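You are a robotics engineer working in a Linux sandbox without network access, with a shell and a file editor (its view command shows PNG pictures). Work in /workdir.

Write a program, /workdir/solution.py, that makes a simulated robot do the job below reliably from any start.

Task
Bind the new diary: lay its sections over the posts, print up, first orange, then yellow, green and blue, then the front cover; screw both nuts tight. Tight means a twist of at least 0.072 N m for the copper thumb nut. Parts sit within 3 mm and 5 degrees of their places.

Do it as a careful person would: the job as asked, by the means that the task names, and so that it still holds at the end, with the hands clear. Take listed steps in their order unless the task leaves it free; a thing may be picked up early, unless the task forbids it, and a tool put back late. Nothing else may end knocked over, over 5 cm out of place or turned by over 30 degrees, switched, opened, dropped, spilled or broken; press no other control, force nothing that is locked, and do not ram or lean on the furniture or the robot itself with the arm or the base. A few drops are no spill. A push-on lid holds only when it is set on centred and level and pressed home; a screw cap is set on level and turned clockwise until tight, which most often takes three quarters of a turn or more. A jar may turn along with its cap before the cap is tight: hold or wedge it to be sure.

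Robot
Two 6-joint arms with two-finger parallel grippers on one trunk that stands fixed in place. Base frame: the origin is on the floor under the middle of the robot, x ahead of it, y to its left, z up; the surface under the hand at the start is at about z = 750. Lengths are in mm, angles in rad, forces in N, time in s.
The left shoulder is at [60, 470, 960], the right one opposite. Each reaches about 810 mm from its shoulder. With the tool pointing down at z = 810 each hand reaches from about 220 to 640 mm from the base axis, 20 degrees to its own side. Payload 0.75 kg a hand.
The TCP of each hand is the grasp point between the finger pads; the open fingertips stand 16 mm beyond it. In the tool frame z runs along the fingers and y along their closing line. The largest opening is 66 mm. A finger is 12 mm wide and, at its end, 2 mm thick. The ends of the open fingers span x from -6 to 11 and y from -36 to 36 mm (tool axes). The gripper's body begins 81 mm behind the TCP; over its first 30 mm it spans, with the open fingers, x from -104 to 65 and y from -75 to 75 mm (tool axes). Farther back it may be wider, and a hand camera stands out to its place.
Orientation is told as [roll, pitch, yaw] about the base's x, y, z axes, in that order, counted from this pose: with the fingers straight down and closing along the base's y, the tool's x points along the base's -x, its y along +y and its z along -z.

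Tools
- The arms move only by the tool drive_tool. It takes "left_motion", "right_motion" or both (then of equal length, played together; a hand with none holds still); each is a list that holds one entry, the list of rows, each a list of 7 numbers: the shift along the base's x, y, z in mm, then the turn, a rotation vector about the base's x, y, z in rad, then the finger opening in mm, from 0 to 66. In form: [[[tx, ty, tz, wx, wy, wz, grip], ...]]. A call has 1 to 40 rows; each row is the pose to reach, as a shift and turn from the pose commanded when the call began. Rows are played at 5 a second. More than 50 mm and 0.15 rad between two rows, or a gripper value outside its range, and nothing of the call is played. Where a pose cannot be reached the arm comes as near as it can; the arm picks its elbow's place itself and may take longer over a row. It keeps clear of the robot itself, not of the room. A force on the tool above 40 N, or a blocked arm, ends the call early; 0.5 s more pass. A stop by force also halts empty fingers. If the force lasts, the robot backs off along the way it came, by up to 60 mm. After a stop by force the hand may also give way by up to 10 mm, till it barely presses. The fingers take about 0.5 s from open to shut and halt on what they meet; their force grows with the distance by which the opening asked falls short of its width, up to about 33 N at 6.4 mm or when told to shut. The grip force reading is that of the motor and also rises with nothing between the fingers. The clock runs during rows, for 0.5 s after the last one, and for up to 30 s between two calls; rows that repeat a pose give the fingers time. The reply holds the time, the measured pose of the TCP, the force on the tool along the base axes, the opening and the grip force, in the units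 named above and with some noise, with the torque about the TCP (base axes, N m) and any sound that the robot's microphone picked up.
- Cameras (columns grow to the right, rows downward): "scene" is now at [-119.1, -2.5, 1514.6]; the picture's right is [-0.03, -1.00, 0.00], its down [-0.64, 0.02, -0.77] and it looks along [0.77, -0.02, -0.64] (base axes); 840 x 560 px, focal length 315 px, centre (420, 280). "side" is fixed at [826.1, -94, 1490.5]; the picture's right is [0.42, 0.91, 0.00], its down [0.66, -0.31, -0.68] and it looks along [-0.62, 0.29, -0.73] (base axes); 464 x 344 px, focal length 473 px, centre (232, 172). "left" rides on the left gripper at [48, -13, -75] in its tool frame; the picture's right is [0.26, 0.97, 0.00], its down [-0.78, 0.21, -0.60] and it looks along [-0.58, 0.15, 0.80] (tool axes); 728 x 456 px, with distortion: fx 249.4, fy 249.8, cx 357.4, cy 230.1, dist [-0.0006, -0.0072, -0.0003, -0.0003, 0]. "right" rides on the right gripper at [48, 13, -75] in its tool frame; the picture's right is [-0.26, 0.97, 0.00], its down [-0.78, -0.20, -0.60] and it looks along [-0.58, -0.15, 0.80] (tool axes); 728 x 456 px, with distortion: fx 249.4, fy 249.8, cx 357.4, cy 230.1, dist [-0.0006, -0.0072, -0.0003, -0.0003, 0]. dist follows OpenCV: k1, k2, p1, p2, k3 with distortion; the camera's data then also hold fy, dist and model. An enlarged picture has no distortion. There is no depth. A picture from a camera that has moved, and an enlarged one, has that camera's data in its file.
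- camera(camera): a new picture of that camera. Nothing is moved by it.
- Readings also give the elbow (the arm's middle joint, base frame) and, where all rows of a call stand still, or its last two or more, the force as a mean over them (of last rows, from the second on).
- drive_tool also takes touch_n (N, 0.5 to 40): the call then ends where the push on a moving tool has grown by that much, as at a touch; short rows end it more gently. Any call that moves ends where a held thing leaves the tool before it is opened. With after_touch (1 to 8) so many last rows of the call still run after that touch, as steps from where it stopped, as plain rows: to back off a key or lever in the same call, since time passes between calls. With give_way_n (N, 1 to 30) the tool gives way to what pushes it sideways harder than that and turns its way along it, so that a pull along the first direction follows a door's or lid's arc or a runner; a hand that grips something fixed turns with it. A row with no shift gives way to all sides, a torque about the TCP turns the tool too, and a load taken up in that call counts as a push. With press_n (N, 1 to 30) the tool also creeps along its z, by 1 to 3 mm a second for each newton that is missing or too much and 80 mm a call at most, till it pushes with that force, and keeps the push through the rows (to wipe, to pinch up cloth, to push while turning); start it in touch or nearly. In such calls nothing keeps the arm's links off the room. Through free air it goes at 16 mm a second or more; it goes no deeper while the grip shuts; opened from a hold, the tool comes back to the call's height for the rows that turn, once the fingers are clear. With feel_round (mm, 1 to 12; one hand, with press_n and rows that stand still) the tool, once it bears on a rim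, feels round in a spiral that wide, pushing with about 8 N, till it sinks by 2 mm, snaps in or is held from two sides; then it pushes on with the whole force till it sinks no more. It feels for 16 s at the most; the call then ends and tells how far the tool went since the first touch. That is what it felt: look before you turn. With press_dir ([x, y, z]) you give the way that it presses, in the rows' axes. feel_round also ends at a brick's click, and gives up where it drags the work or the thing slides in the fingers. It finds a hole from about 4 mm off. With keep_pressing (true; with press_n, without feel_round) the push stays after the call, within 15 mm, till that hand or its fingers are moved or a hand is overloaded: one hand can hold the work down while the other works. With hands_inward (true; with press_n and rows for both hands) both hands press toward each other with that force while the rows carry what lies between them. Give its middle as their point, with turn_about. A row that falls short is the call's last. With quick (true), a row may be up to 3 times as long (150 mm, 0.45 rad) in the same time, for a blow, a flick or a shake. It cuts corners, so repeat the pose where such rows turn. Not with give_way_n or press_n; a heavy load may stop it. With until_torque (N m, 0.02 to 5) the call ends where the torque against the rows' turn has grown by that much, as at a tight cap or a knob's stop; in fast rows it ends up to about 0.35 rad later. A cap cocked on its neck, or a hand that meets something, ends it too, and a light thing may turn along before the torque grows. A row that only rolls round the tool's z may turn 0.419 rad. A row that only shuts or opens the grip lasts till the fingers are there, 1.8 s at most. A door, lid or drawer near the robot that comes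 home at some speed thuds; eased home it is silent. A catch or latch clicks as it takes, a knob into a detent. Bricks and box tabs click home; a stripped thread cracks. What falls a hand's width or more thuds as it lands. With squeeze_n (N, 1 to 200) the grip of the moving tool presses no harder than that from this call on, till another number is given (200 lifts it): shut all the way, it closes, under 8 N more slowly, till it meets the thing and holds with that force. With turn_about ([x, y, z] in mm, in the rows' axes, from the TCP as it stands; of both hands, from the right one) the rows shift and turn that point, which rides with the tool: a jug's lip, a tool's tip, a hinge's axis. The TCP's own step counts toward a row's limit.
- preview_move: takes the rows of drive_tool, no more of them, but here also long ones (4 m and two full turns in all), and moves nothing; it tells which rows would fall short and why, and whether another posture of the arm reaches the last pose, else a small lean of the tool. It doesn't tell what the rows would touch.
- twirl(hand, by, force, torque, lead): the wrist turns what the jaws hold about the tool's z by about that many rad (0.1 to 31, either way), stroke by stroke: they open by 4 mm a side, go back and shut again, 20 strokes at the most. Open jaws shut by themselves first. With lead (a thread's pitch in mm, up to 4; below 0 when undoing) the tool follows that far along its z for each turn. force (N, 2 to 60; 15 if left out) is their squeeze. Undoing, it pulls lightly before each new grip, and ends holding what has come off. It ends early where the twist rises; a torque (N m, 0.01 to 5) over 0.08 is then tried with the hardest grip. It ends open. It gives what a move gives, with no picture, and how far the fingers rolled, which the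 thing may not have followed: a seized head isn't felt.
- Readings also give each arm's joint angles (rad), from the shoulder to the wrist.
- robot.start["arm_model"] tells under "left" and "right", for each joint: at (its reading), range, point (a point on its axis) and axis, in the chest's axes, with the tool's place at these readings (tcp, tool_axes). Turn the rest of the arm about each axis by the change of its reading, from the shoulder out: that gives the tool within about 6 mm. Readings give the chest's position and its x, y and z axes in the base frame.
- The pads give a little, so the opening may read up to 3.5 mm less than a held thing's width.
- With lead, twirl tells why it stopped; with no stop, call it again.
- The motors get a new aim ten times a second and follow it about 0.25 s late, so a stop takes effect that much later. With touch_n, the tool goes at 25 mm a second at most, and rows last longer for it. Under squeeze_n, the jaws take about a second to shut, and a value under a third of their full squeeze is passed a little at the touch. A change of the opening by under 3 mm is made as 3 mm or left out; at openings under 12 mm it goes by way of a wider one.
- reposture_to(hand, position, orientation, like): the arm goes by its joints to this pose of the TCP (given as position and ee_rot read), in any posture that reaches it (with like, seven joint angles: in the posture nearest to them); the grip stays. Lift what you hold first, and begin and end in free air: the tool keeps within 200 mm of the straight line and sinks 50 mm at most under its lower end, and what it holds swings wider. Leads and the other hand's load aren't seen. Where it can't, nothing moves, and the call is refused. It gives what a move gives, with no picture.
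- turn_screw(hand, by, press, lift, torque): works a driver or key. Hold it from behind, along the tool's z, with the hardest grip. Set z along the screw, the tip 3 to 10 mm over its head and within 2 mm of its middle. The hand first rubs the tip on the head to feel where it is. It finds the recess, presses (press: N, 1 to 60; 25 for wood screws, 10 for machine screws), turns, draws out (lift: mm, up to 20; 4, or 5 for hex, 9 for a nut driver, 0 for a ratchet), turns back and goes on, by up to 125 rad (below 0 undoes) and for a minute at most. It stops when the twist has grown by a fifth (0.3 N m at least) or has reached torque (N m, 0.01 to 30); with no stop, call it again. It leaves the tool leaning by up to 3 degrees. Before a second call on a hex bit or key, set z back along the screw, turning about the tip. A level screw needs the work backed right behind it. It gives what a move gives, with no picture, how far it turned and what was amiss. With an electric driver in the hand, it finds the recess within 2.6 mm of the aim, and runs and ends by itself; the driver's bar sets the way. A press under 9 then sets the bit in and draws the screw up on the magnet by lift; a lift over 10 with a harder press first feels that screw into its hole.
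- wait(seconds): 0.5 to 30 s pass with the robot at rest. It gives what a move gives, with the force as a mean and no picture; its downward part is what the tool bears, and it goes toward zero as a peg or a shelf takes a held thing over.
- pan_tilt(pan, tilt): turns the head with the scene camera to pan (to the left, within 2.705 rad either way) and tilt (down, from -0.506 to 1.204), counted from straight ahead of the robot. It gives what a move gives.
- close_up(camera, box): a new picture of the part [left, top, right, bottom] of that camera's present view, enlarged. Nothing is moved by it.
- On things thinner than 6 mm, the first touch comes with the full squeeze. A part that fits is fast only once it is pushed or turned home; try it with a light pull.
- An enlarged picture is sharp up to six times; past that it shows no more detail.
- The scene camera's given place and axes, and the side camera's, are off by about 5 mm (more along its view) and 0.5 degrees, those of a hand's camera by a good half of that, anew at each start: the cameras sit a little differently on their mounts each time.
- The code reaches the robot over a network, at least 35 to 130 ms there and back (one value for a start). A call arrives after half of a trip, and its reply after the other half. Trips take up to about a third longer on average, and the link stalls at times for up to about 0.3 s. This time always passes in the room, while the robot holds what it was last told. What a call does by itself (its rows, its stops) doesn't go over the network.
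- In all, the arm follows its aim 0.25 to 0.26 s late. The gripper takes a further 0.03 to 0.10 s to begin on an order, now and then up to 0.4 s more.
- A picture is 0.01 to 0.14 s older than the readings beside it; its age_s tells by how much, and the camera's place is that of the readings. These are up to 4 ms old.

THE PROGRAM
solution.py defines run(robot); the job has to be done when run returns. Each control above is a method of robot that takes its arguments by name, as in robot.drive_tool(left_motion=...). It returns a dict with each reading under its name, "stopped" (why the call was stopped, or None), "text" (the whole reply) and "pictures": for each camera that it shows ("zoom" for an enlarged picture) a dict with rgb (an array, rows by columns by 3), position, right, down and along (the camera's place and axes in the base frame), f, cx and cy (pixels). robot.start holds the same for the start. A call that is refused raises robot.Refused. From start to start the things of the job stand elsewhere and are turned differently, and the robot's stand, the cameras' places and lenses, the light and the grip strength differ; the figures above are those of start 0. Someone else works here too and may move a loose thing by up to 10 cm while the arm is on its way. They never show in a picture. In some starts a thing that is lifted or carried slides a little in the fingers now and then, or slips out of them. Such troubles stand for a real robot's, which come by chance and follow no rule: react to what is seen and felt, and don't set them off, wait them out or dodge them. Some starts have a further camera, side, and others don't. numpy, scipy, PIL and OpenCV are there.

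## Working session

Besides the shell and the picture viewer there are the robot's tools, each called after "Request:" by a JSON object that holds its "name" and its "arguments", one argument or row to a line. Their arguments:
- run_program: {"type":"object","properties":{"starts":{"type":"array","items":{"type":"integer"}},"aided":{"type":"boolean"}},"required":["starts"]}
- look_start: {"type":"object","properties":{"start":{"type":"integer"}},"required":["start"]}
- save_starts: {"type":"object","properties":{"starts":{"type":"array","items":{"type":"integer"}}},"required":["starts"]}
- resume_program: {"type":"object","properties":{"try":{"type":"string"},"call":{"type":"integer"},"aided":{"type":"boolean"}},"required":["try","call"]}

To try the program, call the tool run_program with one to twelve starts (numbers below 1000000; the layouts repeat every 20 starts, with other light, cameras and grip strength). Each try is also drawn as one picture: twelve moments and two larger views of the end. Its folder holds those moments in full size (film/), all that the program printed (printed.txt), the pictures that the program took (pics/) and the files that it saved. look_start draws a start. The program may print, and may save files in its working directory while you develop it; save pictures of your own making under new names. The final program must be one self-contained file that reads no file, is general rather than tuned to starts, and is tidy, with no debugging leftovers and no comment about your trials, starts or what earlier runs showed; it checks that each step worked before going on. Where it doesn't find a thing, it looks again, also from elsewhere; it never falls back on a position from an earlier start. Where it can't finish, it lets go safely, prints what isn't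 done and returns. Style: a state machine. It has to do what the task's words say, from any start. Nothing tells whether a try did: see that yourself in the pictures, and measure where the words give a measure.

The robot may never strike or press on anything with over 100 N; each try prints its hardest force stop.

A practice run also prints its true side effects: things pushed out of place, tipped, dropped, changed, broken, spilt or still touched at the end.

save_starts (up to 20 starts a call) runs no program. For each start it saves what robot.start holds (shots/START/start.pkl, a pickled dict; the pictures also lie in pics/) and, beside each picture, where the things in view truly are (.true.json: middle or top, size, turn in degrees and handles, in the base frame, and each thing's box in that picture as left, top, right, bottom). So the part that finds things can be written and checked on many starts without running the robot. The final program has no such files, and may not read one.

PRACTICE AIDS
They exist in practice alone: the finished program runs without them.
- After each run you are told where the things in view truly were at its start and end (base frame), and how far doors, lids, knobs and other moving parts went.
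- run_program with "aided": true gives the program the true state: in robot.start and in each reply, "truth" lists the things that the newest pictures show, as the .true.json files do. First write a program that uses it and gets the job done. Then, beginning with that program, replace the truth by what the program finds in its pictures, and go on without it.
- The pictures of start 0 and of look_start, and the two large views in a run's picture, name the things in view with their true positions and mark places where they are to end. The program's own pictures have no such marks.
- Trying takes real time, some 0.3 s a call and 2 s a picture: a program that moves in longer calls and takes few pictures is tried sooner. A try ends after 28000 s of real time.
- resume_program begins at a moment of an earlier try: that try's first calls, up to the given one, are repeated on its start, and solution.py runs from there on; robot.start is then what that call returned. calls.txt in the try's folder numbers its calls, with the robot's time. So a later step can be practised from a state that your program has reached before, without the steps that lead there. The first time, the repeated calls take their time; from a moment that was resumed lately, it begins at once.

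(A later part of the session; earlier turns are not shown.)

```bash
cd /workdir && wc -l src/*.py && cat src/f_job.py
```

```text
  131 src/a_kin.py
  262 src/b_arm.py
  272 src/c_cam.py
   85 src/d_shapes.py
  209 src/e_rig.py
  626 src/f_job.py
  118 src/x_debug.py
   15 src/x_util.py
 1718 total


# ---------------------------------------------------------------- grasps

def direction(degrees):
    return np.array([np.cos(np.radians(degrees)), np.sin(np.radians(degrees)), 0])


# Tool poses in a part's frame: the left hand takes a corner, the right hand the fore edge.
LEFT_GRASP = frame(-Z, direction(140), [63, -41, 0])
RIGHT_GRASP = frame(Z, direction(68), [-20, -44, 0])
HAND_OVER_POSE = Pose(np.c_[Y, -Z, -X], [320, -30, 962])
CRADLE_GRASP, CRADLE_WALL = frame(X, Y - Z, [-74.5, -67, -20]), 28.0

# Rough joint angles that select the arm's posture.
LEFT_AT_SORTER = np.array([1.5, 0.2, 0, 1.8, -0.9, 1.2, 1.8])
LEFT_AT_HAND_OVER = np.array([0.8, 0.2, 0, 1.8, 0.9, 0.7, -1.3])
RIGHT_AT_HAND_OVER = np.array([0.9, 0.2, 0, 1.5, 0.3, 1.2, -0.7])
RIGHT_AT_CRADLE = np.array([0.6, 0.4, 0, 2.0, 2.4, 1.2, -1.4])

NUT_OPENING = 34.0
HAND_POINTS = np.vstack([a + share * (b - a) for solid in hand_solids(NUT_OPENING)
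                         for a, b in solid.corners[solid.edges[:, 2:]] for share in np.linspace(0, 1, 9)])


def nut_grasp(tilt):
    """Tool pose in a nut's frame, leaning by so many degrees, with the finger tips level with the underside."""
    axes = rot(Y * np.radians(tilt)) @ TOOL_DOWN
    tool = Pose(axes, 7 * Z - (2.5 if tilt else 0.0) * axes[:, 0])
    return tool.advanced(-tool([[-5, 0, 16], [10, 0, 16]])[:, 2].min() / axes[2, 2])


def clearance(points, obstacles):
    """A lower bound on the distance of the points from the obstacles."""
    return min((pose.inv()(points) @ solid.planes[:, :3].T + solid.planes[:, 3]).max(1).min()
               for solids, pose in obstacles for solid in solids)


def roomiest_grasp(arm, place, tilt, obstacles):
    """The tool pose round a nut at the place that leaves the hand most room, or None."""
    tools = [flat_pose(place, yaw) @ nut_grasp(tilt) for yaw in range(0, 360, 10)]
    rated = [(min(clearance(tool(HAND_POINTS), obstacles), 25), tool)
             for tool in tools if not arm.overreach(tool, 3).any()]
    rated.sort(key=lambda entry: tuple(-np.array([entry[0], -entry[1].R[0, 0]])))
    return first(tool for room, tool in rated if room > 3 and unstrained(arm.upright(tool)))


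def unstrained(q):
    return q is not None and abs(q[6]) < 2.8


# ---------------------------------------------------------------- the job

TIGHT = 0.072           # N m
TWIST_DOUBT = 0.04      # N m by which a twist measured at the motor may be off
STROKE = 0.75 * np.pi   # the wrist rolls from -STROKE to STROKE, so each grip lies across the one before
SEAT = POSTS[0, 2] - 1.7
MOST_STEPS, MOST_SETBACKS = 150, 12


class State(Enum):
    SURVEY = auto()
    CALIBRATE = auto()
    CHOOSE = auto()
    FETCH = auto()
    HAND_OVER = auto()
    THREAD = auto()
    LOWER = auto()
    CHECK_PART = auto()
    SLIDE_CRADLE = auto()
    FIND_NUT = auto()
    PICK_NUT = auto()
    PASS_NUT = auto()
    SET_NUT = auto()
    RUN_DOWN = auto()
    RETURN_TO_NUT = auto()
    TIGHTEN = auto()
    RECOVER = auto()
    FINISH = auto()


class Binder:
    """The state machine; each state is a method of the same name that returns the next state."""

    def __init__(self, robot):
        self.rig = Rig(robot)
        self.left, self.right = self.rig.arms
        self.cradle = self.sorter = None     # poses on the desk
        self.calibrated = False
        self.held = None                     # pose of the carried thing in the tool's frame
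        self.laid = []                       # poses of the parts on the posts, in the cradle's frame
        self.loose_nuts, self.relay = [], None
        self.post = None                     # number of the post that is being worked on
        self.screwed, self.twists = {}, {}   # by post: height of the nut's underside, twist that it has borne
        self.seats = {}                      # by post: height of the hand when the nut was seated
        self.idle_twists = []                # what the wrist's motor gives when it turns freely
        self.slide, self.slid = np.zeros(3), np.zeros(3)
        self.failed = []

    def run(self, state=State.SURVEY):
        for _ in range(MOST_STEPS):
            if state is State.FINISH or len(self.failed) > MOST_SETBACKS:
                break
            try:
                state = getattr(self, state.name.lower())()
            except Trouble as trouble:
                print(f"{state.name}: {trouble}")
                self.failed.append(state)
                state = State.RECOVER
        self.finish()

    # ---- what is known

    @property
    def part(self):
        return PARTS[len(self.laid)]

    @property
    def table(self):
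        return self.cradle.p[2] - CRADLE_HEIGHT if self.cradle else TABLE

    @property
    def stack_top(self):
        return sum(part.thickness for part in PARTS[:len(self.laid)])

    def on_post(self, post, height):
        return self.cradle([*POSTS[post, :2], height])

    def arm_bodies(self):
        return self.left.bodies() + self.right.bodies()

    def stack(self):
        return ([(part.solids, self.cradle @ pose) for part, pose in zip(PARTS, self.laid)]
                + [(NUT, Pose(None, self.on_post(post, height))) for post, height in self.screwed.items()])

    def put_cradle(self, pose):
        self.cradle = flat_pose([*pose.p[:2], self.table + CRADLE_HEIGHT], np.degrees(rotvec(pose.R)[2]))

    # ---- looking

    def park(self, *arms):
        for arm in arms:
            rest = arm.upright(Pose(TOOL_DOWN, [270, 440 * np.sign(arm.kin.shoulder[1]), 1030]))
            if np.abs(rest - arm.wish).max() > 0.1:
                arm.rise()
                arm.swing(rest)

    def desk_view(self):
        return self.rig.look(np.array([DESK.min(0), DESK.max(0), DESK.min(0) * [1, -1, 1]]) + Z * TABLE, margin=40)

    def desk_views(self):
        """The desk as the head sees it, and then, for as long as more is asked for, as the hands see it."""
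        self.park(self.right, self.left)
        yield self.desk_view()
        for arm, side in ((self.left, 1), (self.right, -1)):
            for x, y in ((300, 60), (480, 60), (500, 250), (300, 250)):
                target = np.array([x, side * y, self.table])
                bearing = np.degrees(np.arctan2(*(target - arm.kin.shoulder)[1::-1]))
                q = first(camera_posture(arm, target, bearing, elevation, 330) for elevation in (90, 80, 70, 60))
                if q is not None and arm.grip:
                    arm.grip = 66
                    arm.swing(q)
                    yield self.rig.look(target, arm, margin=150)
            self.park(arm)

    def find_cradle(self):
        for view in self.desk_views():
            around = self.arm_bodies()
            fit = max((Fit([view], CRADLE, guess, on_desk(8, 4),
                           around + [(part.solids, guess @ pose) for part, pose in zip(PARTS, self.laid)])
                       for guess in [self.cradle, *cradle_guesses(view, self.table)] if guess),
                      key=lambda fit: fit.quality)
            if fit.quality > 0.55:
                self.put_cradle(fit.pose)
                return
        raise Trouble("the cradle was not found")

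    def watch_posts(self):
        """Bring the left camera to where it sees the spine from the side."""
        spine = self.cradle(POSTS.mean(0))
        self.left.grip = 66
        self.left.swing(first(camera_posture(self.left, spine, -80, elevation, distance)
                              for elevation in (38, 30) for distance in range(220, 600, 20)))

    def sight_cradle(self, views, part_pose):
        """Note where the cradle stands now, and put the views in line with it."""
        around = self.arm_bodies() + self.stack() + [(self.part.solids, part_pose)]
        self.put_cradle(locate("the cradle", views, CRADLE, self.cradle, on_desk(1, 0.6), around, 0.5))
        for view in views:
            fit = Fit([view], CRADLE, self.cradle, spread(0.7, 0.15), around)
            view.pose = self.cradle @ fit.pose.inv() @ view.pose

    def sight_part(self, guess):
        """The present part's pose, measured against the cradle from the head and from the left hand."""
        rig, part = self.rig, self.part
        points = np.vstack([guess(part.corners), self.cradle(corners_of(CRADLE))])
        views = [rig.look(points, None, 8), rig.look(points, self.left, 8)]
        self.sight_cradle(views, guess)
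        around = self.arm_bodies() + self.stack() + [(CRADLE, self.cradle)]
        return locate(part.name, views, part.solids, guess, spread(2, 2), around)

    def sight_holes(self):
        """Measure how the right hand holds the part; returns its holes' places from the tops of the posts."""
        seen = self.sight_part(self.right.pose @ self.held)
        self.held = self.right.pose.inv() @ seen
        return (self.cradle.inv() @ seen)(self.part.holes) - POSTS

    def sight_nut(self, arm, place, doubt):
        view = self.rig.look(place + 5 * Z, arm, 15 + 4 * doubt)
        return locate("the nut", [view], NUT, Pose(None, place), spread([doubt, doubt, 0.1], 0), arm.bodies(),
                      0.22, spacing=3).p

    # ---- getting ready

    def survey(self):
        self.park(self.right, self.left)
        self.rig.prepare_cameras()
        self.find_cradle()
        return State.CALIBRATE

    def calibrate(self):
        """Each hand looks at the cradle from many sides, which shows how far its joints read wrong."""
        rig, cradle = self.rig, self.cradle
        sightings = [Sighting(rig, None, cradle)]
        for arm in rig.arms:
            reach = cradle.p - arm.kin.shoulder
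            bearing, side = np.degrees(np.arctan2(reach[1], reach[0])), np.sign(reach[1])
            for turn, elevation, roll in ((0, 75, -100), (-40, 50, -40), (35, 45, 0), (0, 85, 0),
                                          (0, 40, 20), (-35, 65, 70), (30, 60, 110), (0, 75, 150)):
                q = first(camera_posture(arm, cradle.p, bearing + side * turn, elevation - 0.12 * farther,
                                         230 + farther, side * roll) for farther in range(0, 290, 20))
                if q is not None:
                    arm.swing(q)
                    sightings.append(Sighting(rig, arm, cradle))
            self.park(arm)
        sightings = [sighting for sighting in sightings if sighting.quality > 0.65]
        while all(sum(s.arm is arm for s in sightings) >= count for arm, count in zip((None, *rig.arms), (1, 4, 4))):
            self.cradle, misfits = adjust(rig, cradle, sightings)
            if misfits.max() < 4.5:
                self.calibrated = True
                return State.CHOOSE
            del sightings[misfits.argmax()]
        raise Trouble("the cameras do not agree on the cradle")

    def choose(self):
        """The next piece of work."""
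        if len(self.laid) < len(PARTS):
            return State.FETCH
        self.post = first(post for post in (*self.screwed, 1, 0) if post not in self.twists)
        if self.post is None:
            self.slide = -self.slid
            return State.SLIDE_CRADLE if np.linalg.norm(self.slid) > 12 else State.FINISH
        tool = Pose(None, self.cradle(POSTS[self.post])) @ nut_grasp(0)
        if self.right.overreach(tool, 14).any():
            self.slide = -self.right.overreach(tool, 30)
            return State.SLIDE_CRADLE
        return State.RETURN_TO_NUT if self.post in self.screwed else State.FIND_NUT

    # ---- laying the parts

    def find_sorter(self):
        """Returns the slot of each part that is still to be laid."""
        for view in self.desk_views():
            arms = self.arm_bodies()
            fit, slots = max(((Fit([view], filled_sorter(slots), guess, on_desk(8, 4), arms), slots)
                              for guess, slots in sorter_guesses(view, self.table, PARTS[len(self.laid):])),
                             key=lambda entry: entry[0].quality)
            if fit.quality > 0.5:
                self.sorter = fit.pose
                return slots
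        raise Trouble("the sorter with the remaining parts was not found")

    def fetch(self):
        """The left hand draws the part out of the sorter."""
        rig, left, part = self.rig, self.left, self.part
        slots = self.find_sorter()
        self.park(self.right, left)
        solids, arms = filled_sorter(slots), self.arm_bodies()
        view = rig.look(self.sorter(corners_of(solids)))
        self.sorter = locate("the sorter", [view], solids, self.sorter, on_desk(3, 2), arms)
        around = [(filled_sorter({other: y for other, y in slots.items() if other is not part}), self.sorter)]
        standing = locate(part.name, [view], part.solids, self.sorter @ part.in_slot(slots[part]),
                          spread([3, 1, 1], [3, 0.3, 1], Z * part.half[1]), around + arms)
        ready = (standing @ LEFT_GRASP).advanced(-45)
        left.grip = 26
        left.swing(left.solve(ready.shifted(Z * 50), LEFT_AT_SORTER))
        left.move(ready, speed=10)
        view = rig.look(standing([[74, -52, 0], [74, 10, 0], [0, -52, 0]]), left)
        standing = locate(part.name, [view], part.solids, standing, sideways(standing), around + self.arm_bodies(), 0.3)
        self.take_part(left, standing, LEFT_GRASP)
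        left.berth = left.wish
        left.rise()
        left.confirm(part.thickness, part.name)
        return State.HAND_OVER

    def take_part(self, arm, pose, grasp):
        tool = pose @ grasp
        arm.move(tool.advanced(-36), speed=8)
        arm.settle(tool.advanced(-36).p, tolerance=2.5)
        arm.move(tool, speed=8)
        arm.settle(tool.p, tolerance=1.0)
        arm.grasp(self.part.thickness, self.part.name)
        self.held = arm.pose.inv() @ pose
        arm.cargo = self.held(self.part.corners)

    def hand_over(self):
        """The right hand takes the part by its fore edge, so that it can lay it down print up."""
        rig, left, right, part = self.rig, self.left, self.right, self.part
        left.swing(left.solve(HAND_OVER_POSE @ self.held.inv(), LEFT_AT_HAND_OVER))
        offered = left.pose @ self.held
        view = rig.look(offered(part.corners))
        offered = locate(part.name, [view], part.solids, offered, in_fingers(offered), self.arm_bodies())
        ready = (offered @ RIGHT_GRASP).advanced(-45)
        right.grip = 26
        right.swing(right.solve(ready.shifted(-70 * Y), RIGHT_AT_HAND_OVER))
        right.move(ready)
        view = rig.look(offered([[-74, -52, 0], [30, -52, 0], [-20, 50, 0]]), right)
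        offered = locate(part.name, [view], part.solids, offered, sideways(offered), self.arm_bodies(), 0.3)
        self.take_part(right, offered, RIGHT_GRASP)
        right.berth = right.solve(self.tool_for_holes_at(POSTS[0, 2]), RIGHT_AT_CRADLE)
        left.release(26)
        left.move(left.goal.advanced(-50), left.goal.advanced(-50).shifted(120 * Y))
< truncated lines 333-336 >
...oles_at(self, height, lean=0.1):
        """The holes stand on the posts' lines, with the fore edge raised so that the hand clears stack and desk."""
        turn = rot(-X * max(lean, (30 - height) / 171))
        holes = Pose(turn, [0, POSTS[0, 1], height]) @ Pose(None, -self.part.holes.mean(0))
        return self.cradle @ holes @ self.held.inv()

    def thread(self):
        """Bring the holes over the tops of the posts; if they bear on them, lift and try a little aside."""
        right, part, top = self.right, self.part, POSTS[0, 2]
        right.swing(right.solve(self.tool_for_holes_at(top + 110), RIGHT_AT_CRADLE))
        self.watch_posts()
        self.sight_cradle([self.rig.look(self.cradle(corners_of(CRADLE)), self.left)], right.pose @ self.held)
        right.move(self.tool_for_holes_at(top + 14), speed=10)
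        for aside in (0 * X, 0 * X, X, -X, Y, -Y):
            self.sight_holes()
            right.move(self.tool_for_holes_at(top + 4), speed=3)
            right.settle(self.cradle(POSTS.mean(0) + 4 * Z), self.held(part.holes.mean(0)), 1.0, (1, 1, 0.4))
            self.sight_holes()
            right.move(self.tool_for_holes_at(top + 3), speed=3)
            right.sink(self.cradle(POSTS.mean(0) + aside - 5 * Z), self.held(part.holes.mean(0)), 0.5)
            if self.sight_holes()[:, 2].max() < -1.8:
                return State.LOWER
            right.relax()
            right.move(right.goal.shifted(10 * Z), speed=3)
        raise Trouble(f"{part.name} does not go over the posts")

    def lower(self):
        """Slide the part down the posts; the light cover would not drop the last bit, so it is taken right down."""
        right = self.right
        right.relax()
        right.move(self.tool_for_holes_at(self.stack_top + 3, 0.14), speed=1.5)
        if self.part is PARTS[-1]:
            right.sink(self.cradle([0, POSTS[0, 1], self.stack_top - 2]), self.held(self.part.holes.mean(0)))
            right.relax()
        right.release(self.part.thickness + 6)
        right.move(right.goal.shifted(self.cradle.R @ [-5, -42, 5]), speed=5)
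        right.rise()
        return State.CHECK_PART

    def check_part(self):
        part = self.part
        place = Pose(None, [0, POSTS[0, 1] - part.holes[0, 1], self.stack_top + part.half[2]])
        seen = self.sight_part(self.cradle @ place)
        seen = self.cradle.inv() @ seen
        error = place.step_to(seen)
        if np.linalg.norm(error[:2]) > 3 or abs(error[2]) > 3 or np.linalg.norm(error[3:]) > np.radians(5):
            raise Trouble(f"{part.name} does not lie in its place")
        self.laid.append(seen)
        return State.CHOOSE

    # ---- the nuts

    def slide_cradle(self):
        """Draw the cradle nearer when a post is beyond the arm's length, and push it back afterwards."""
        right = self.right
        self.find_cradle()
        before, tool = self.cradle.p, self.cradle @ CRADLE_GRASP
        right.grip = 50
        right.swing(right.upright(tool.advanced(-40).shifted(130 * Z)))
        right.move(tool.advanced(-40), speed=10)
        right.settle(tool.advanced(-40).p, tolerance=2.0)
        right.move(tool, speed=6)
        right.grasp(CRADLE_WALL, "the cradle")
        right.move(right.goal.shifted(self.slide), speed=3)
        right.release(50)
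        right.move(right.goal.advanced(-40), speed=6)
        self.find_cradle()
        self.slid += self.cradle.p - before
        if np.linalg.norm(self.cradle.p - before - self.slide) > 12:
            raise Trouble("the cradle did not slide as planned")
        return State.CHOOSE

    def obstacles(self):
        book = box((-89, 89), (-65, 67), (-CRADLE_HEIGHT, 0), "brown"), box((-77, 77), (-56, 56), (0, STACK_HEIGHT), "navy")
        trunk = box((-200, 190), (-600, 600), (0, 833), "black")
        return [(book, self.cradle), (SORTER, self.sorter), ([trunk], Pose()),
                *((NUT, Pose(None, place)) for place in (*self.loose_nuts[1:], *self.cradle(POSTS - 6 * Z)))]

    def find_nut(self):
        for view in self.desk_views():
            around = [(CRADLE, self.cradle), (SORTER, self.sorter), *self.stack(), *self.arm_bodies()]
            fits = sorted(nuts_in(view, self.table, around),
                          key=lambda fit: (fit.quality < 0.7, np.linalg.norm(fit.pose.p - self.right.kin.shoulder)))
            self.loose_nuts = [fit.pose.p for fit in fits]
            if self.loose_nuts:
                return State.PICK_NUT
        raise Trouble("no loose nut was found")

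    def plan_pick(self):
        """The arm, its grasp, and the pose at which it passes the nut on if the right hand cannot take it upright."""
        nut, obstacles = self.loose_nuts[0], self.obstacles()
        tool = roomiest_grasp(self.right, nut, 0, obstacles)
        if tool:
            return self.right, tool, None
        spots = self.cradle([(x, y, -CRADLE_HEIGHT) for x in range(-80, 101, 15) for y in range(100, 180, 15)])
        spots = sorted(spots, key=lambda spot: np.linalg.norm(spot - self.left.kin.shoulder))
        spots = [spot for spot in spots if clearance([spot + 5 * Z], obstacles) > 32
                 and not self.right.overreach(Pose(TOOL_DOWN, spot), 12).any()
                 and roomiest_grasp(self.right, spot, 0, obstacles)]
        for tilt in sorted(range(-48, 49, 4), key=abs):
            for arm in (self.right, self.left):
                tool = roomiest_grasp(arm, nut, tilt, obstacles)
                relay = tool and first(roomiest_grasp(arm, spot, tilt, obstacles) for spot in spots)
                if relay:
                    return arm, tool, relay
        self.loose_nuts.reverse()
        raise Trouble("no hand can get at the nut")

    def descend(self, arm, tool, height, seed=None):
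        """Come down from free air to the given height above a tool pose."""
        above = arm.raised(tool, FREE_AIR + 25 - tool.p[2])
        arm.swing(arm.upright(above) if seed is None else arm.solve(above, seed))
        arm.move(arm.raised(tool, (above.p[2] - tool.p[2] + height) / 2), arm.raised(tool, height), speed=10)

    def touch_down(self, arm, tool):
        """Feel for the desk with the finger tips."""
        if abs(arm.sink(tool.p - 8 * Z, tolerance=0.9) - tool.p[2]) > 6:
            raise Trouble(f"the {arm.side} hand does not come down on the desk")

    def pick_nut(self):
        arm, tool, self.relay = self.plan_pick()
        self.park(self.left if arm is self.right else self.right)
        arm.grip = NUT_OPENING
        self.descend(arm, tool, 26)
        nut = self.sight_nut(arm, self.loose_nuts[0], 4)
        tool = tool.shifted(nut - self.loose_nuts[0])
        arm.move(tool.shifted(19 * Z), tool.shifted(6 * Z), speed=5)
        self.touch_down(arm, tool)
        self.held = Pose(arm.pose.R.T, arm.pose.inv()(nut) * [1, 0, 1])
        arm.grasp(NUT_WIDTH, "the nut")
        arm.berth = arm.wish
        arm.rise()
        arm.confirm(NUT_WIDTH, "the nut")
        return State.PASS_NUT if self.relay else State.SET_NUT

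    def pass_nut(self):
        """Stand the nut beside the cradle, where the right hand can take it from straight above."""
        arm = self.left if self.left.holds(NUT_WIDTH) else self.right
        self.descend(arm, self.relay, 7)
        self.touch_down(arm, self.relay)
        arm.confirm(NUT_WIDTH, "the nut")
        self.loose_nuts[0] = np.array([*(arm.pose @ self.held).p[:2], self.table])
        arm.release(NUT_OPENING)
        arm.rise()
        return State.PICK_NUT

    def stroke_start(self, height):
        """Joints that hold a nut on the present post with the wrist wound back."""
        q = self.right.upright(Pose(None, self.on_post(self.post, height)) @ nut_grasp(0))
        if q is None:
            raise Trouble("the right arm does not reach the post")
        return np.r_[q[:6], -STROKE]

    def set_nut(self):
        """Press the nut lightly onto the post; it is seated when it sinks deeper than it does beside its hole."""
        right, top = self.right, POSTS[0, 2]
        q = self.stroke_start(top)
        self.descend(right, right.true_pose(q), 32, q)
        tip, carried = self.on_post(self.post, top), right.pose @ self.held
        views, hand = [self.rig.look([tip, carried.p], right)], right.bodies()
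        tip = locate("the post", views, POST_TIP, Pose(None, tip), spread([2, 2, 0.1], 0), hand, 0.3, 2).p
        self.put_cradle(self.cradle.shifted(tip - self.on_post(self.post, top)))
        carried = Fit(views, NUT, carried, spread([1.5, 0.2, 0.2], 0.2, axes=right.pose.R), hand, 2).pose
        self.held = right.pose.inv() @ carried
        underside, heights = self.held.p, []
        for aside in (4 * Y, 0 * X, 0 * X, 1.3 * X, -1.3 * X, -1.3 * Y, 1.3 * Y, 2.6 * X, -2.6 * X):
            target = tip + right.pose.R @ aside
            right.move(right.goal.shifted(target + 4 * Z - right.goal(underside)), speed=4)
            right.settle(target + 3 * Z, underside, 1.5)
            heights.append(right.sink(target - 6 * Z, underside, 0.5 if heights else 1.0))
            right.confirm(NUT_WIDTH, "the nut")
            if heights[-1] < max(heights) - 0.9:
                self.screwed[self.post], self.seats[self.post], right.berth = SEAT, right.pose.p[2], None
                return State.RUN_DOWN
            right.relax()
            right.move(right.goal.shifted(4 * Z), speed=3)
        raise Trouble("the nut does not go onto the post")

    def grip_point(self):
        """Where the hand takes the screwed nut: as the nut sinks, the finger tips stay behind, clear of the cover."""
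        sunk = SEAT - self.screwed[self.post]
        return np.r_[self.on_post(self.post, 0)[:2], self.seats[self.post] + 0.5 - 0.5 * sunk]

    def grip_screwed_nut(self):
        right, expected = self.right, self.on_post(self.post, self.screwed[self.post])
        self.put_cradle(self.cradle.shifted(self.sight_nut(right, expected, 2.5) - expected))
        target = self.grip_point()
        if right.pose.p[2] > target[2] + 8:
            right.move(Pose(right.goal.R, target + 16 * Z), Pose(right.goal.R, target + 3 * Z), speed=5)
        right.settle(target, tolerance=0.8, weights=(1, 1, 0.7))
        right.grasp(NUT_WIDTH, "the nut")

    def wind_back(self):
        """Let go of the screwed nut and turn the open hand back for the next stroke."""
        right = self.right
        right.relax()
        right.release(NUT_OPENING)
        right.settle(self.grip_point() + 0.5 * Z, tolerance=1.5, weights=(0.5, 0.5, 1))
        right.roll(-STROKE, 0.4)

    def return_to_nut(self):
        q = self.stroke_start(STACK_HEIGHT)
        self.right.grip = NUT_OPENING
        self.descend(self.right, self.right.true_pose(q), 28, q)
        return State.TIGHTEN

    def run_down(self):
        """Turn the nut stroke by stroke until it resists; that may slacken the other nut, which is tried again."""
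        right, post = self.right, self.post
        self.twists.clear()
        for _ in range(14):
            before = right.joints[6]
            ran_free = right.roll(STROKE, 0.14, until_torque=TIGHT)
            turns = (right.joints[6] - before) / (2 * np.pi)
            self.screwed[post] = max(self.screwed[post] - PITCH * turns, STACK_HEIGHT)
            if ran_free:
                self.idle_twists.append(right.read("torque")[2])
            self.wind_back()
            if not ran_free:
                return State.TIGHTEN
            self.grip_screwed_nut()
        raise Trouble("the nut does not run down its post")

    def tighten(self):
        """Turn the nut on in small steps until its twist, less that of the idle wrist, is surely enough."""
        right = self.right
        self.idle_twists.append(right.twist_after(0.25))
        idle = max(self.idle_twists[-1], np.median(self.idle_twists))
        self.grip_screwed_nut()
        for turn in (0.16, *[0.08] * 6):
            twist = right.twist_after(turn) - idle
            if twist > TIGHT + TWIST_DOUBT:
                self.twists[self.post] = twist
                right.release(NUT_OPENING)
                right.rise()
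                return State.CHOOSE
        self.wind_back()
        self.grip_screwed_nut()
        return State.RUN_DOWN

    # ---- setbacks and the end

    def withdraw(self, arm):
        """Open the hand a little, draw it off whatever it is near and lift it."""
        arm.release(min(66.0, max(arm.gap + 10, 14.0)))
        if arm.goal.R[2, 2] > -0.9:
            with suppress(Trouble):
                arm.move(arm.goal.advanced(-40), speed=5)
        arm.rise()

    def recover(self):
        """Get the hands into free air and go on from what they hold."""
        left, right = self.left, self.right
        laying = len(self.laid) < len(PARTS)
        carrier = first(arm for arm in self.rig.arms
                        if arm.berth is not None and arm.holds(self.part.thickness if laying else NUT_WIDTH))
        for arm in (right, left):
            if arm is not carrier:
                self.withdraw(arm)
                self.park(arm)
        if not self.calibrated:
            return State.SURVEY
        if carrier is left:
            left.rise()
            return State.HAND_OVER if laying else State.PASS_NUT
        self.find_cradle()
        if carrier is right:
            return State.THREAD if laying else State.PASS_NUT if self.relay else State.SET_NUT
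        looked_twice = self.failed[-2:] == [State.CHECK_PART] * 2
        if self.failed[-1] in (State.THREAD, State.LOWER, State.CHECK_PART) and not looked_twice:
            self.watch_posts()
            return State.CHECK_PART
        return State.CHOOSE

    def finish(self):
        """Set down whatever is still held, clear the hands and say how the job stands."""
        for arm in (self.right, self.left):
            if arm.berth is not None:
                with suppress(Trouble):
                    arm.rise()
                    arm.swing(arm.solve(arm.raised(arm.true_pose(arm.berth), 130), arm.berth))
                    arm.move(arm.true_pose(arm.berth).shifted(2 * Z), speed=5)
            with suppress(Trouble):
                if arm.lowest(arm.wish) < FREE_AIR - 10 or not arm.grip:
                    self.withdraw(arm)
                self.park(arm)
        if np.linalg.norm(self.slid) > 25:
            self.slide = -self.slid
            with suppress(Trouble):
                self.slide_cradle()
        undone = [f"{part.name} is not on the posts" for part in PARTS[len(self.laid):]]
        undone += [f"the {name} nut is not {'tight' if post in self.screwed else 'on its post'}"
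                   for post, name in enumerate(("near", "far")) if post not in self.twists]
        if undone:
            print("Not done: " + "; ".join(undone) + ".")
        else:
            print("The diary is bound; the nuts bear {:.2f} and {:.2f} N m.".format(*self.twists.values()))


def run(robot):
    Binder(robot).run()
```

```bash
cd /workdir && cat src/a_kin.py src/b_arm.py
```

```text
from contextlib import suppress
from enum import Enum, auto

import cv2
import numpy as np
from scipy.optimize import least_squares, linear_sum_assignment
from scipy.spatial import ConvexHull
from scipy.spatial.transform import Rotation

X, Y, Z = np.eye(3)
OCTAHEDRON = np.r_[np.eye(3), -np.eye(3)]
TOOL_DOWN = np.diag([-1.0, 1.0, -1.0])


# ---------------------------------------------------------------- geometry

def unit(v):
    v = np.asarray(v, float)
    return v / np.linalg.norm(v, axis=-1, keepdims=True)


def rot(vector):
    return cv2.Rodrigues(np.asarray(vector, float))[0]


def rotvec(matrix):
    return Rotation.from_matrix(matrix).as_rotvec()


class Pose:
    """A rigid frame: the columns of R are its axes, p is its origin."""

    def __init__(self, R=None, p=None):
        self.R = np.eye(3) if R is None else np.array(R, float)
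        self.p = np.zeros(3) if p is None else np.array(p, float)

    def __matmul__(self, other):
        return Pose(self.R @ other.R, self.R @ other.p + self.p)

    def __call__(self, points):
        return np.asarray(points, float) @ self.R.T + self.p

    def inv(self):
        return Pose(self.R.T, -self.R.T @ self.p)

    def shifted(self, shift):
        return Pose(self.R, self.p + shift)

    def advanced(self, distance):
        return self.shifted(distance * self.R[:, 2])

    def turned(self, vector, about=None):
        about = self.p if about is None else np.asarray(about, float)
        turn = rot(vector)
        return Pose(turn @ self.R, about + turn @ (self.p - about))

    def step_to(self, other):
        return np.r_[other.p - self.p, rotvec(other.R @ self.R.T)]

    def stepped(self, step):
        return Pose(rot(step[3:6]) @ self.R, self.p + step[:3])


def flat_pose(position, yaw):
    return Pose(rot(Z * np.radians(yaw)), position)


def frame(y, z, p):
    z = unit(z)
    x = unit(np.cross(y, z))
    return Pose(np.c_[x, np.cross(z, x), z], p)


# ---------------------------------------------------------------- arms

LONGEST_STRETCH = 598.0    # from shoulder to wrist, with the elbow still a little bent
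FREE_AIR = 890.0           # nothing on the desk stands higher


class Kinematics:
    """Forward and inverse kinematics from the arm model that the robot reports."""

    def __init__(self, model, chest):
        self.at = np.array(model["at"])
        self.low, self.high = np.array(model["range"]).T
        self.points = chest(model["point"])
        self.axes = np.array(model["axis"]) @ chest.R.T
        self.joints = [i for i in range(7) if self.high[i] > self.low[i]]
        axes = model["tool_axes"]
        self.tool = chest @ frame(axes[1], axes[2], model["tcp"])
        self.shoulder = self.points[1]
        self.hand_length = np.linalg.norm(self.tool.p - self.points[5])

    def chain(self, q):
        link, points, axes = Pose(), self.points.copy(), np.zeros((7, 3))
        for i in self.joints:
            points[i], axes[i] = link(self.points[i]), link.R @ unit(self.axes[i])
            link = link.turned(axes[i] * (q[i] - self.at[i]), points[i])
        return link @ self.tool, points, axes

    def forward(self, q):
        return self.chain(q)[0]

    def jacobian(self, q):
        pose, points, axes = self.chain(q)
        return pose, np.c_[np.cross(axes, pose.p - points), axes].T

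    def inverse(self, goal, seed, margin=0.05):
        """Joint angles near the seed that reach the goal, or None."""
        q = np.array(seed, float)
        weight = np.array([1, 1, 1, 200, 200, 200.0])
        for _ in range(80):
            pose, jacobian = self.jacobian(q)
            error = pose.step_to(goal) * weight
            if np.linalg.norm(error) < 0.02:
                return q
            jacobian = jacobian * weight[:, None]
            step = jacobian.T @ np.linalg.solve(jacobian @ jacobian.T + 25 * np.eye(6), error)
            q += step * min(1.0, 0.3 / np.abs(step).max())
            q[self.joints] = np.clip(q, self.low + margin, self.high - margin)[self.joints]
        return None

    def load(self, q):
        """Rough torque of the arm's own weight about each joint, in N m."""
        tool, points, axes = self.chain(q)
        torque = np.zeros(7)
        for last, mass, centre in ((1, 0.8, (points[1] + points[3]) / 2), (3, 0.7, (points[3] + points[5]) / 2),
                                   (6, 0.8, tool([-10, 0, -120]))):
            arm = (centre - points)[:last + 1] / 1000
            torque[:last + 1] += 9.81 * mass * (arm[:, 0] * axes[:last + 1, 1] - arm[:, 1] * axes[:last + 1, 0])
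        return torque


class Trouble(Exception):
    """A step did not work out."""


class Arm:
    """One arm, driven to true poses: calibration, sag and joint friction are allowed for."""

    SAG = np.array([0, 3.1, 0, 2.8, 13, 7, 0]) * 1e-3          # rad per N m
    STICTION = np.array([4.2, 2.8, 0, 6.2, 1, 1, 3.5]) * 1e-3  # rad that a command leads a moving joint
    LOAD_STICTION = np.array([0, 1.5, 0, 0.1, 4, 3, 0]) * 1e-3  # and rad more for each N m
    MOST_EXTRA = np.array([12, 20, 0, 25, 40, 40, 40]) * 1e-3  # rad of further lead; this bounds a push to some newtons
    BIG = [0, 1, 3]

    def __init__(self, rig, side):
        self.rig, self.side = rig, side
        start = rig.robot.start
        chest = Pose(np.array(start["chest axes"]).T, start["chest position"])
        self.kin = Kinematics(start["arm_model"][side], chest)
        self.base, self.offsets, self.flex = Pose(), np.zeros(7), np.zeros(7)
        self.given_mount = self.mount = None
        self.grip = 66.0
        self.cargo, self.berth = np.zeros((0, 3)), None
        self.aim, self.wish, self.in_step = self.read_pose, self.joints, False
        self.push, self.extra = np.zeros(7), np.zeros(7)

    def read(self, name):
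        return np.array(self.rig.reading[f"{self.side}_{name}"], float)

    @property
    def gap(self):
        return float(self.read("finger_gap"))

    @property
    def read_pose(self):
        turn = Rotation.from_euler("xyz", self.read("ee_rot")).as_matrix()
        return Pose(turn @ TOOL_DOWN, self.read("position"))

    def joints_at(self, read_pose):
        coarse = self.read("joint angles")
        fine = self.kin.inverse(read_pose, coarse, -0.1)
        return coarse if fine is None else fine

    @property
    def joints(self):
        return self.joints_at(self.read_pose)

    def true_pose(self, q, load=None):
        load = self.kin.load(q) if load is None else load
        return self.base @ self.kin.forward(q + self.offsets + self.flex * load)

    @property
    def pose(self):
        return self.true_pose(self.joints)

    @property
    def goal(self):
        return self.true_pose(self.wish)

    def solve(self, goal, seed=None):
        """Joint readings at which the tool truly stands at the goal, or None."""
        seed = self.wish if seed is None else seed
        q = self.kin.inverse(self.base.inv() @ goal, seed + self.offsets, 0.06)
        return None if q is None else q - self.offsets - self.flex * self.kin.load(q)

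    def require(self, goal, seed=None):
        q = self.solve(goal, seed)
        if q is None:
            raise Trouble(f"the {self.side} arm does not reach")
        return q

    def overreach(self, pose, spare=0.0):
        """The level shift by which a tool pose lies beyond the arm's length; zero if it is within."""
        span = pose.advanced(-self.kin.hand_length).p - self.base(self.kin.shoulder)
        level = span * [1, 1, 0]
        longest = np.sqrt(max((LONGEST_STRETCH - spare) ** 2 - span[2] ** 2, 0))
        return unit(level) * max(np.linalg.norm(level) - longest, 0)

    def upright(self, goal):
        """Joints for a goal with the wrist bent downwards and the arm not fully stretched, or None."""
        if self.overreach(goal, -4).any():
            return None
        for roll in (0, -2, 2):
            q = self.solve(goal, np.array([0.8, 0.2, 0, 1.6, 0, 1.3, roll]))
            if q is not None and q[5] > 0.15:
                return q
        return None

    def raised(self, pose, height):
        """The pose lifted, and drawn towards the shoulder as far as the arm's length demands."""
        pose = pose.shifted(Z * height)
        return pose.shifted(-self.overreach(pose, -2))

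    def command(self, q):
        """The pose to ask for so that the joints arrive at q."""
        self.push = np.clip(self.push + (q - self.wish) / 0.002, -1, 1)
        self.wish, load = q, self.kin.load(q)
        lead = (self.STICTION + self.LOAD_STICTION * np.abs(load)) * self.push - self.SAG * load + self.extra
        return self.kin.forward(np.clip(q + lead, self.kin.low, self.kin.high))

    def follow(self, path, **options):
        """Drive through the joint positions, one to a row; returns False if a rising twist ended the move."""
        for first in range(0, len(path), 40):
            poses = [self.command(q) for q in path[first:first + 40]]
            shares = (1.0,) if len(path) > 1 else (0.3, 0.6, 0.85, 1.0)    # a sudden step would shake the arm
            rows = [[*map(float, share * self.aim.step_to(pose)), float(self.grip)]
                    for pose in poses for share in shares]
            try:
                reply = self.rig.call("drive_tool", **{f"{self.side}_motion": [rows]}, **options)
            except Trouble:
                self.lose_step()
                raise
            self.aim = poses[-1]
            if reply["stopped"]:
                self.lose_step()
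                if "torque grew" in reply["stopped"]:
                    return False
                raise Trouble(f"the {self.side} arm was stopped: {reply['stopped']}")
            if "out of reach" in reply["text"]:
                self.lose_step()
        return True

    def lose_step(self):
        """After a move that ended by itself the commanded pose can only be estimated."""
        self.wish, self.push, self.extra, self.in_step = self.joints, np.zeros(7), np.zeros(7), False
        self.aim = self.command(self.wish)

    def regain_step(self):
        """In free air, an absolute command makes the commanded pose known again."""
        if not self.in_step:
            self.aim = self.command(self.wish)
            self.rig.call("reposture_to", hand=self.side, position=self.aim.p.tolist(), like=self.wish.tolist(),
                          orientation=Rotation.from_matrix(self.aim.R @ TOOL_DOWN).as_euler("xyz").tolist())
            self.in_step = True

    def move(self, *goals, speed=15.0):
        """Straight lines through the goals; the speed is in mm a row."""
        path = [self.wish]
        for start, goal in zip([self.goal, *goals], goals):
            step = start.step_to(goal)
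            count = int(max(np.linalg.norm(step[:3]), 200 * np.linalg.norm(step[3:])) / speed) + 1
            for i in range(count):
                path.append(self.require(start.stepped(step * (i + 1) / count), path[-1]))
        self.follow(path[1:])

    def lowest(self, q):
        return self.true_pose(q)(np.vstack([HAND_HULL, self.cargo]))[:, 2].min()

    def rise(self):
        """Straight up into free air, slowly at first."""
        start, lack = self.goal, FREE_AIR + 5 - self.lowest(self.wish)
        if lack > 10:
            self.extra[self.BIG] = 0
            self.move(self.raised(start, min(lack, 40)), speed=5)
        if lack > 50:
            self.move(self.raised(start, 20 + lack / 2), self.raised(start, lack))

    def swing(self, end):
        """A free move in joint space, raised at the shoulder so that hand and cargo stay in free air."""
        if end is None:
            raise Trouble(f"the {self.side} arm does not reach")
        self.regain_step()
        self.extra[:] = 0
        path = self.wish + np.linspace(0, 1, 41)[:, None] * (end - self.wish)
        lowest = np.array([self.lowest(q) for q in path])
        lack = np.maximum(np.linspace(*np.minimum(lowest[[0, -1]], FREE_AIR), 41) - lowest, 0)
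        bump = np.sin(np.linspace(0, np.pi, 41))
        radius = np.array([np.linalg.norm((self.kin.forward(q).p - self.kin.shoulder)[:2]) for q in path])
        path[:, 1] -= bump * np.max(lack[1:-1] / bump[1:-1] / np.maximum(radius[1:-1], 200))
        poses = [self.kin.forward(q) for q in path]
        steps = np.array([a.step_to(b) for a, b in zip(poses, poses[1:])])
        effort = np.max([np.linalg.norm(steps[:, :3], axis=1) / 24, np.linalg.norm(steps[:, 3:], axis=1) / 0.08,
                         np.abs(np.diff(path, axis=0)).max(1) / 0.1], axis=0)
        effort = np.r_[0, np.cumsum(effort + 1e-6)]
        count = int(effort[-1]) + 3
        times = effort[-1] * (1 - np.cos(np.pi * np.arange(1, count + 1) / count)) / 2
        self.follow(np.stack([np.interp(times, effort, joint) for joint in path.T], axis=1))

    def take_stock(self):
        """Count on from where the joints are, leaving the command as it is."""
        q = self.joints
        self.extra, self.wish = np.clip(self.extra + self.wish - q, -self.MOST_EXTRA, self.MOST_EXTRA), q

    def nudge(self, shift, point):
        """Shift a tool point a little with the three big joints alone, which answer most evenly."""
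        self.take_stock()
        tool, centres, axes = self.kin.chain(self.wish)
        change = np.zeros(7)
        change[self.BIG] = np.linalg.solve(np.cross(axes, tool(point) - centres)[self.BIG].T, shift)
        self.follow([self.wish + change])
        self.take_stock()

    def settle(self, target, point=(0, 0, 0), tolerance=0.7, weights=(1, 1, 1)):
        """Nudge until the tool point is at the target."""
        for allowed in [tolerance] * 7 + [1.5 * tolerance] * 4 + [tolerance + 1.5] * 5:
            error = target - self.pose(point)
            if np.linalg.norm(error * weights) < allowed:
                return
            self.nudge(error * min(0.8, 3.2 / np.linalg.norm(error)), point)
        raise Trouble(f"the {self.side} hand is held back")

    def sink(self, target, point=(0, 0, 0), tolerance=0.7):
        """Lower a tool point plumb towards the target until it is there or bears on something; returns its height."""
        unanswered = 0.0
        for attempt in range(30):
            before = self.pose(point)
            error = target - before
            if error[2] > -0.5 or unanswered > 5.5:
                break
            step = 1.6 * ramp(np.linalg.norm(error[:2]) / (tolerance + 0.02 * attempt), 1.7, 1)
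            self.nudge([*np.clip(0.8 * error[:2], -2, 2), -step], point)
            sunk = max(before[2] - self.pose(point)[2], -0.5)
            unanswered = max(unanswered + step - 2 * sunk, 0)
        return self.pose(point)[2]

    def relax(self):
        """Stop pushing; friction keeps the joints where they are."""
        self.take_stock()
        self.extra[self.BIG] = self.push[self.BIG] = 0
        self.follow([self.wish])

    def roll(self, angle, speed, **options):
        """Turn the last joint alone to the angle, at so many rad a row; returns False if a twist stopped it."""
        angles = np.linspace(self.wish[6], angle, int(abs(angle - self.wish[6]) / speed) + 2)[1:]
        return self.follow([np.r_[self.wish[:6], value] for value in angles], **options)

    def twist_after(self, turn):
        """The twist that the wrist gives at the end of a short, slow clockwise turn, in N m."""
        self.roll(self.wish[6] + turn, 0.06)
        twists = [self.read("torque")[2]]
        for _ in range(3):
            self.rig.call("wait", seconds=0.5)
            twists.append(self.read("torque")[2])
        return float(np.mean(twists))

    def set_grip(self, opening):
        self.grip = opening
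        self.follow([self.wish] * 3)

    def holds(self, width):
        return self.grip == 0 and max(width - 3.5, 0.8) < self.gap < width + 3

    def confirm(self, width, name):
        if not self.holds(width):
            raise Trouble(f"the {self.side} hand does not hold {name}")

    def grasp(self, width, name):
        self.set_grip(0)
        if not self.holds(width):
            self.set_grip(0)
        self.confirm(width, name)

    def release(self, opening):
        self.cargo, self.berth = np.zeros((0, 3)), None
        self.set_grip(opening)

    def bodies(self):
        """The hand and the forearm, as things that hide others."""
        joints = self.kin.chain(self.joints)[1]
        forearm = Solid((joints[[3, 5], None] + 35 * OCTAHEDRON).reshape(-1, 3), "black", False)
        return [(hand_solids(self.gap), self.pose), ([forearm], Pose())]
```

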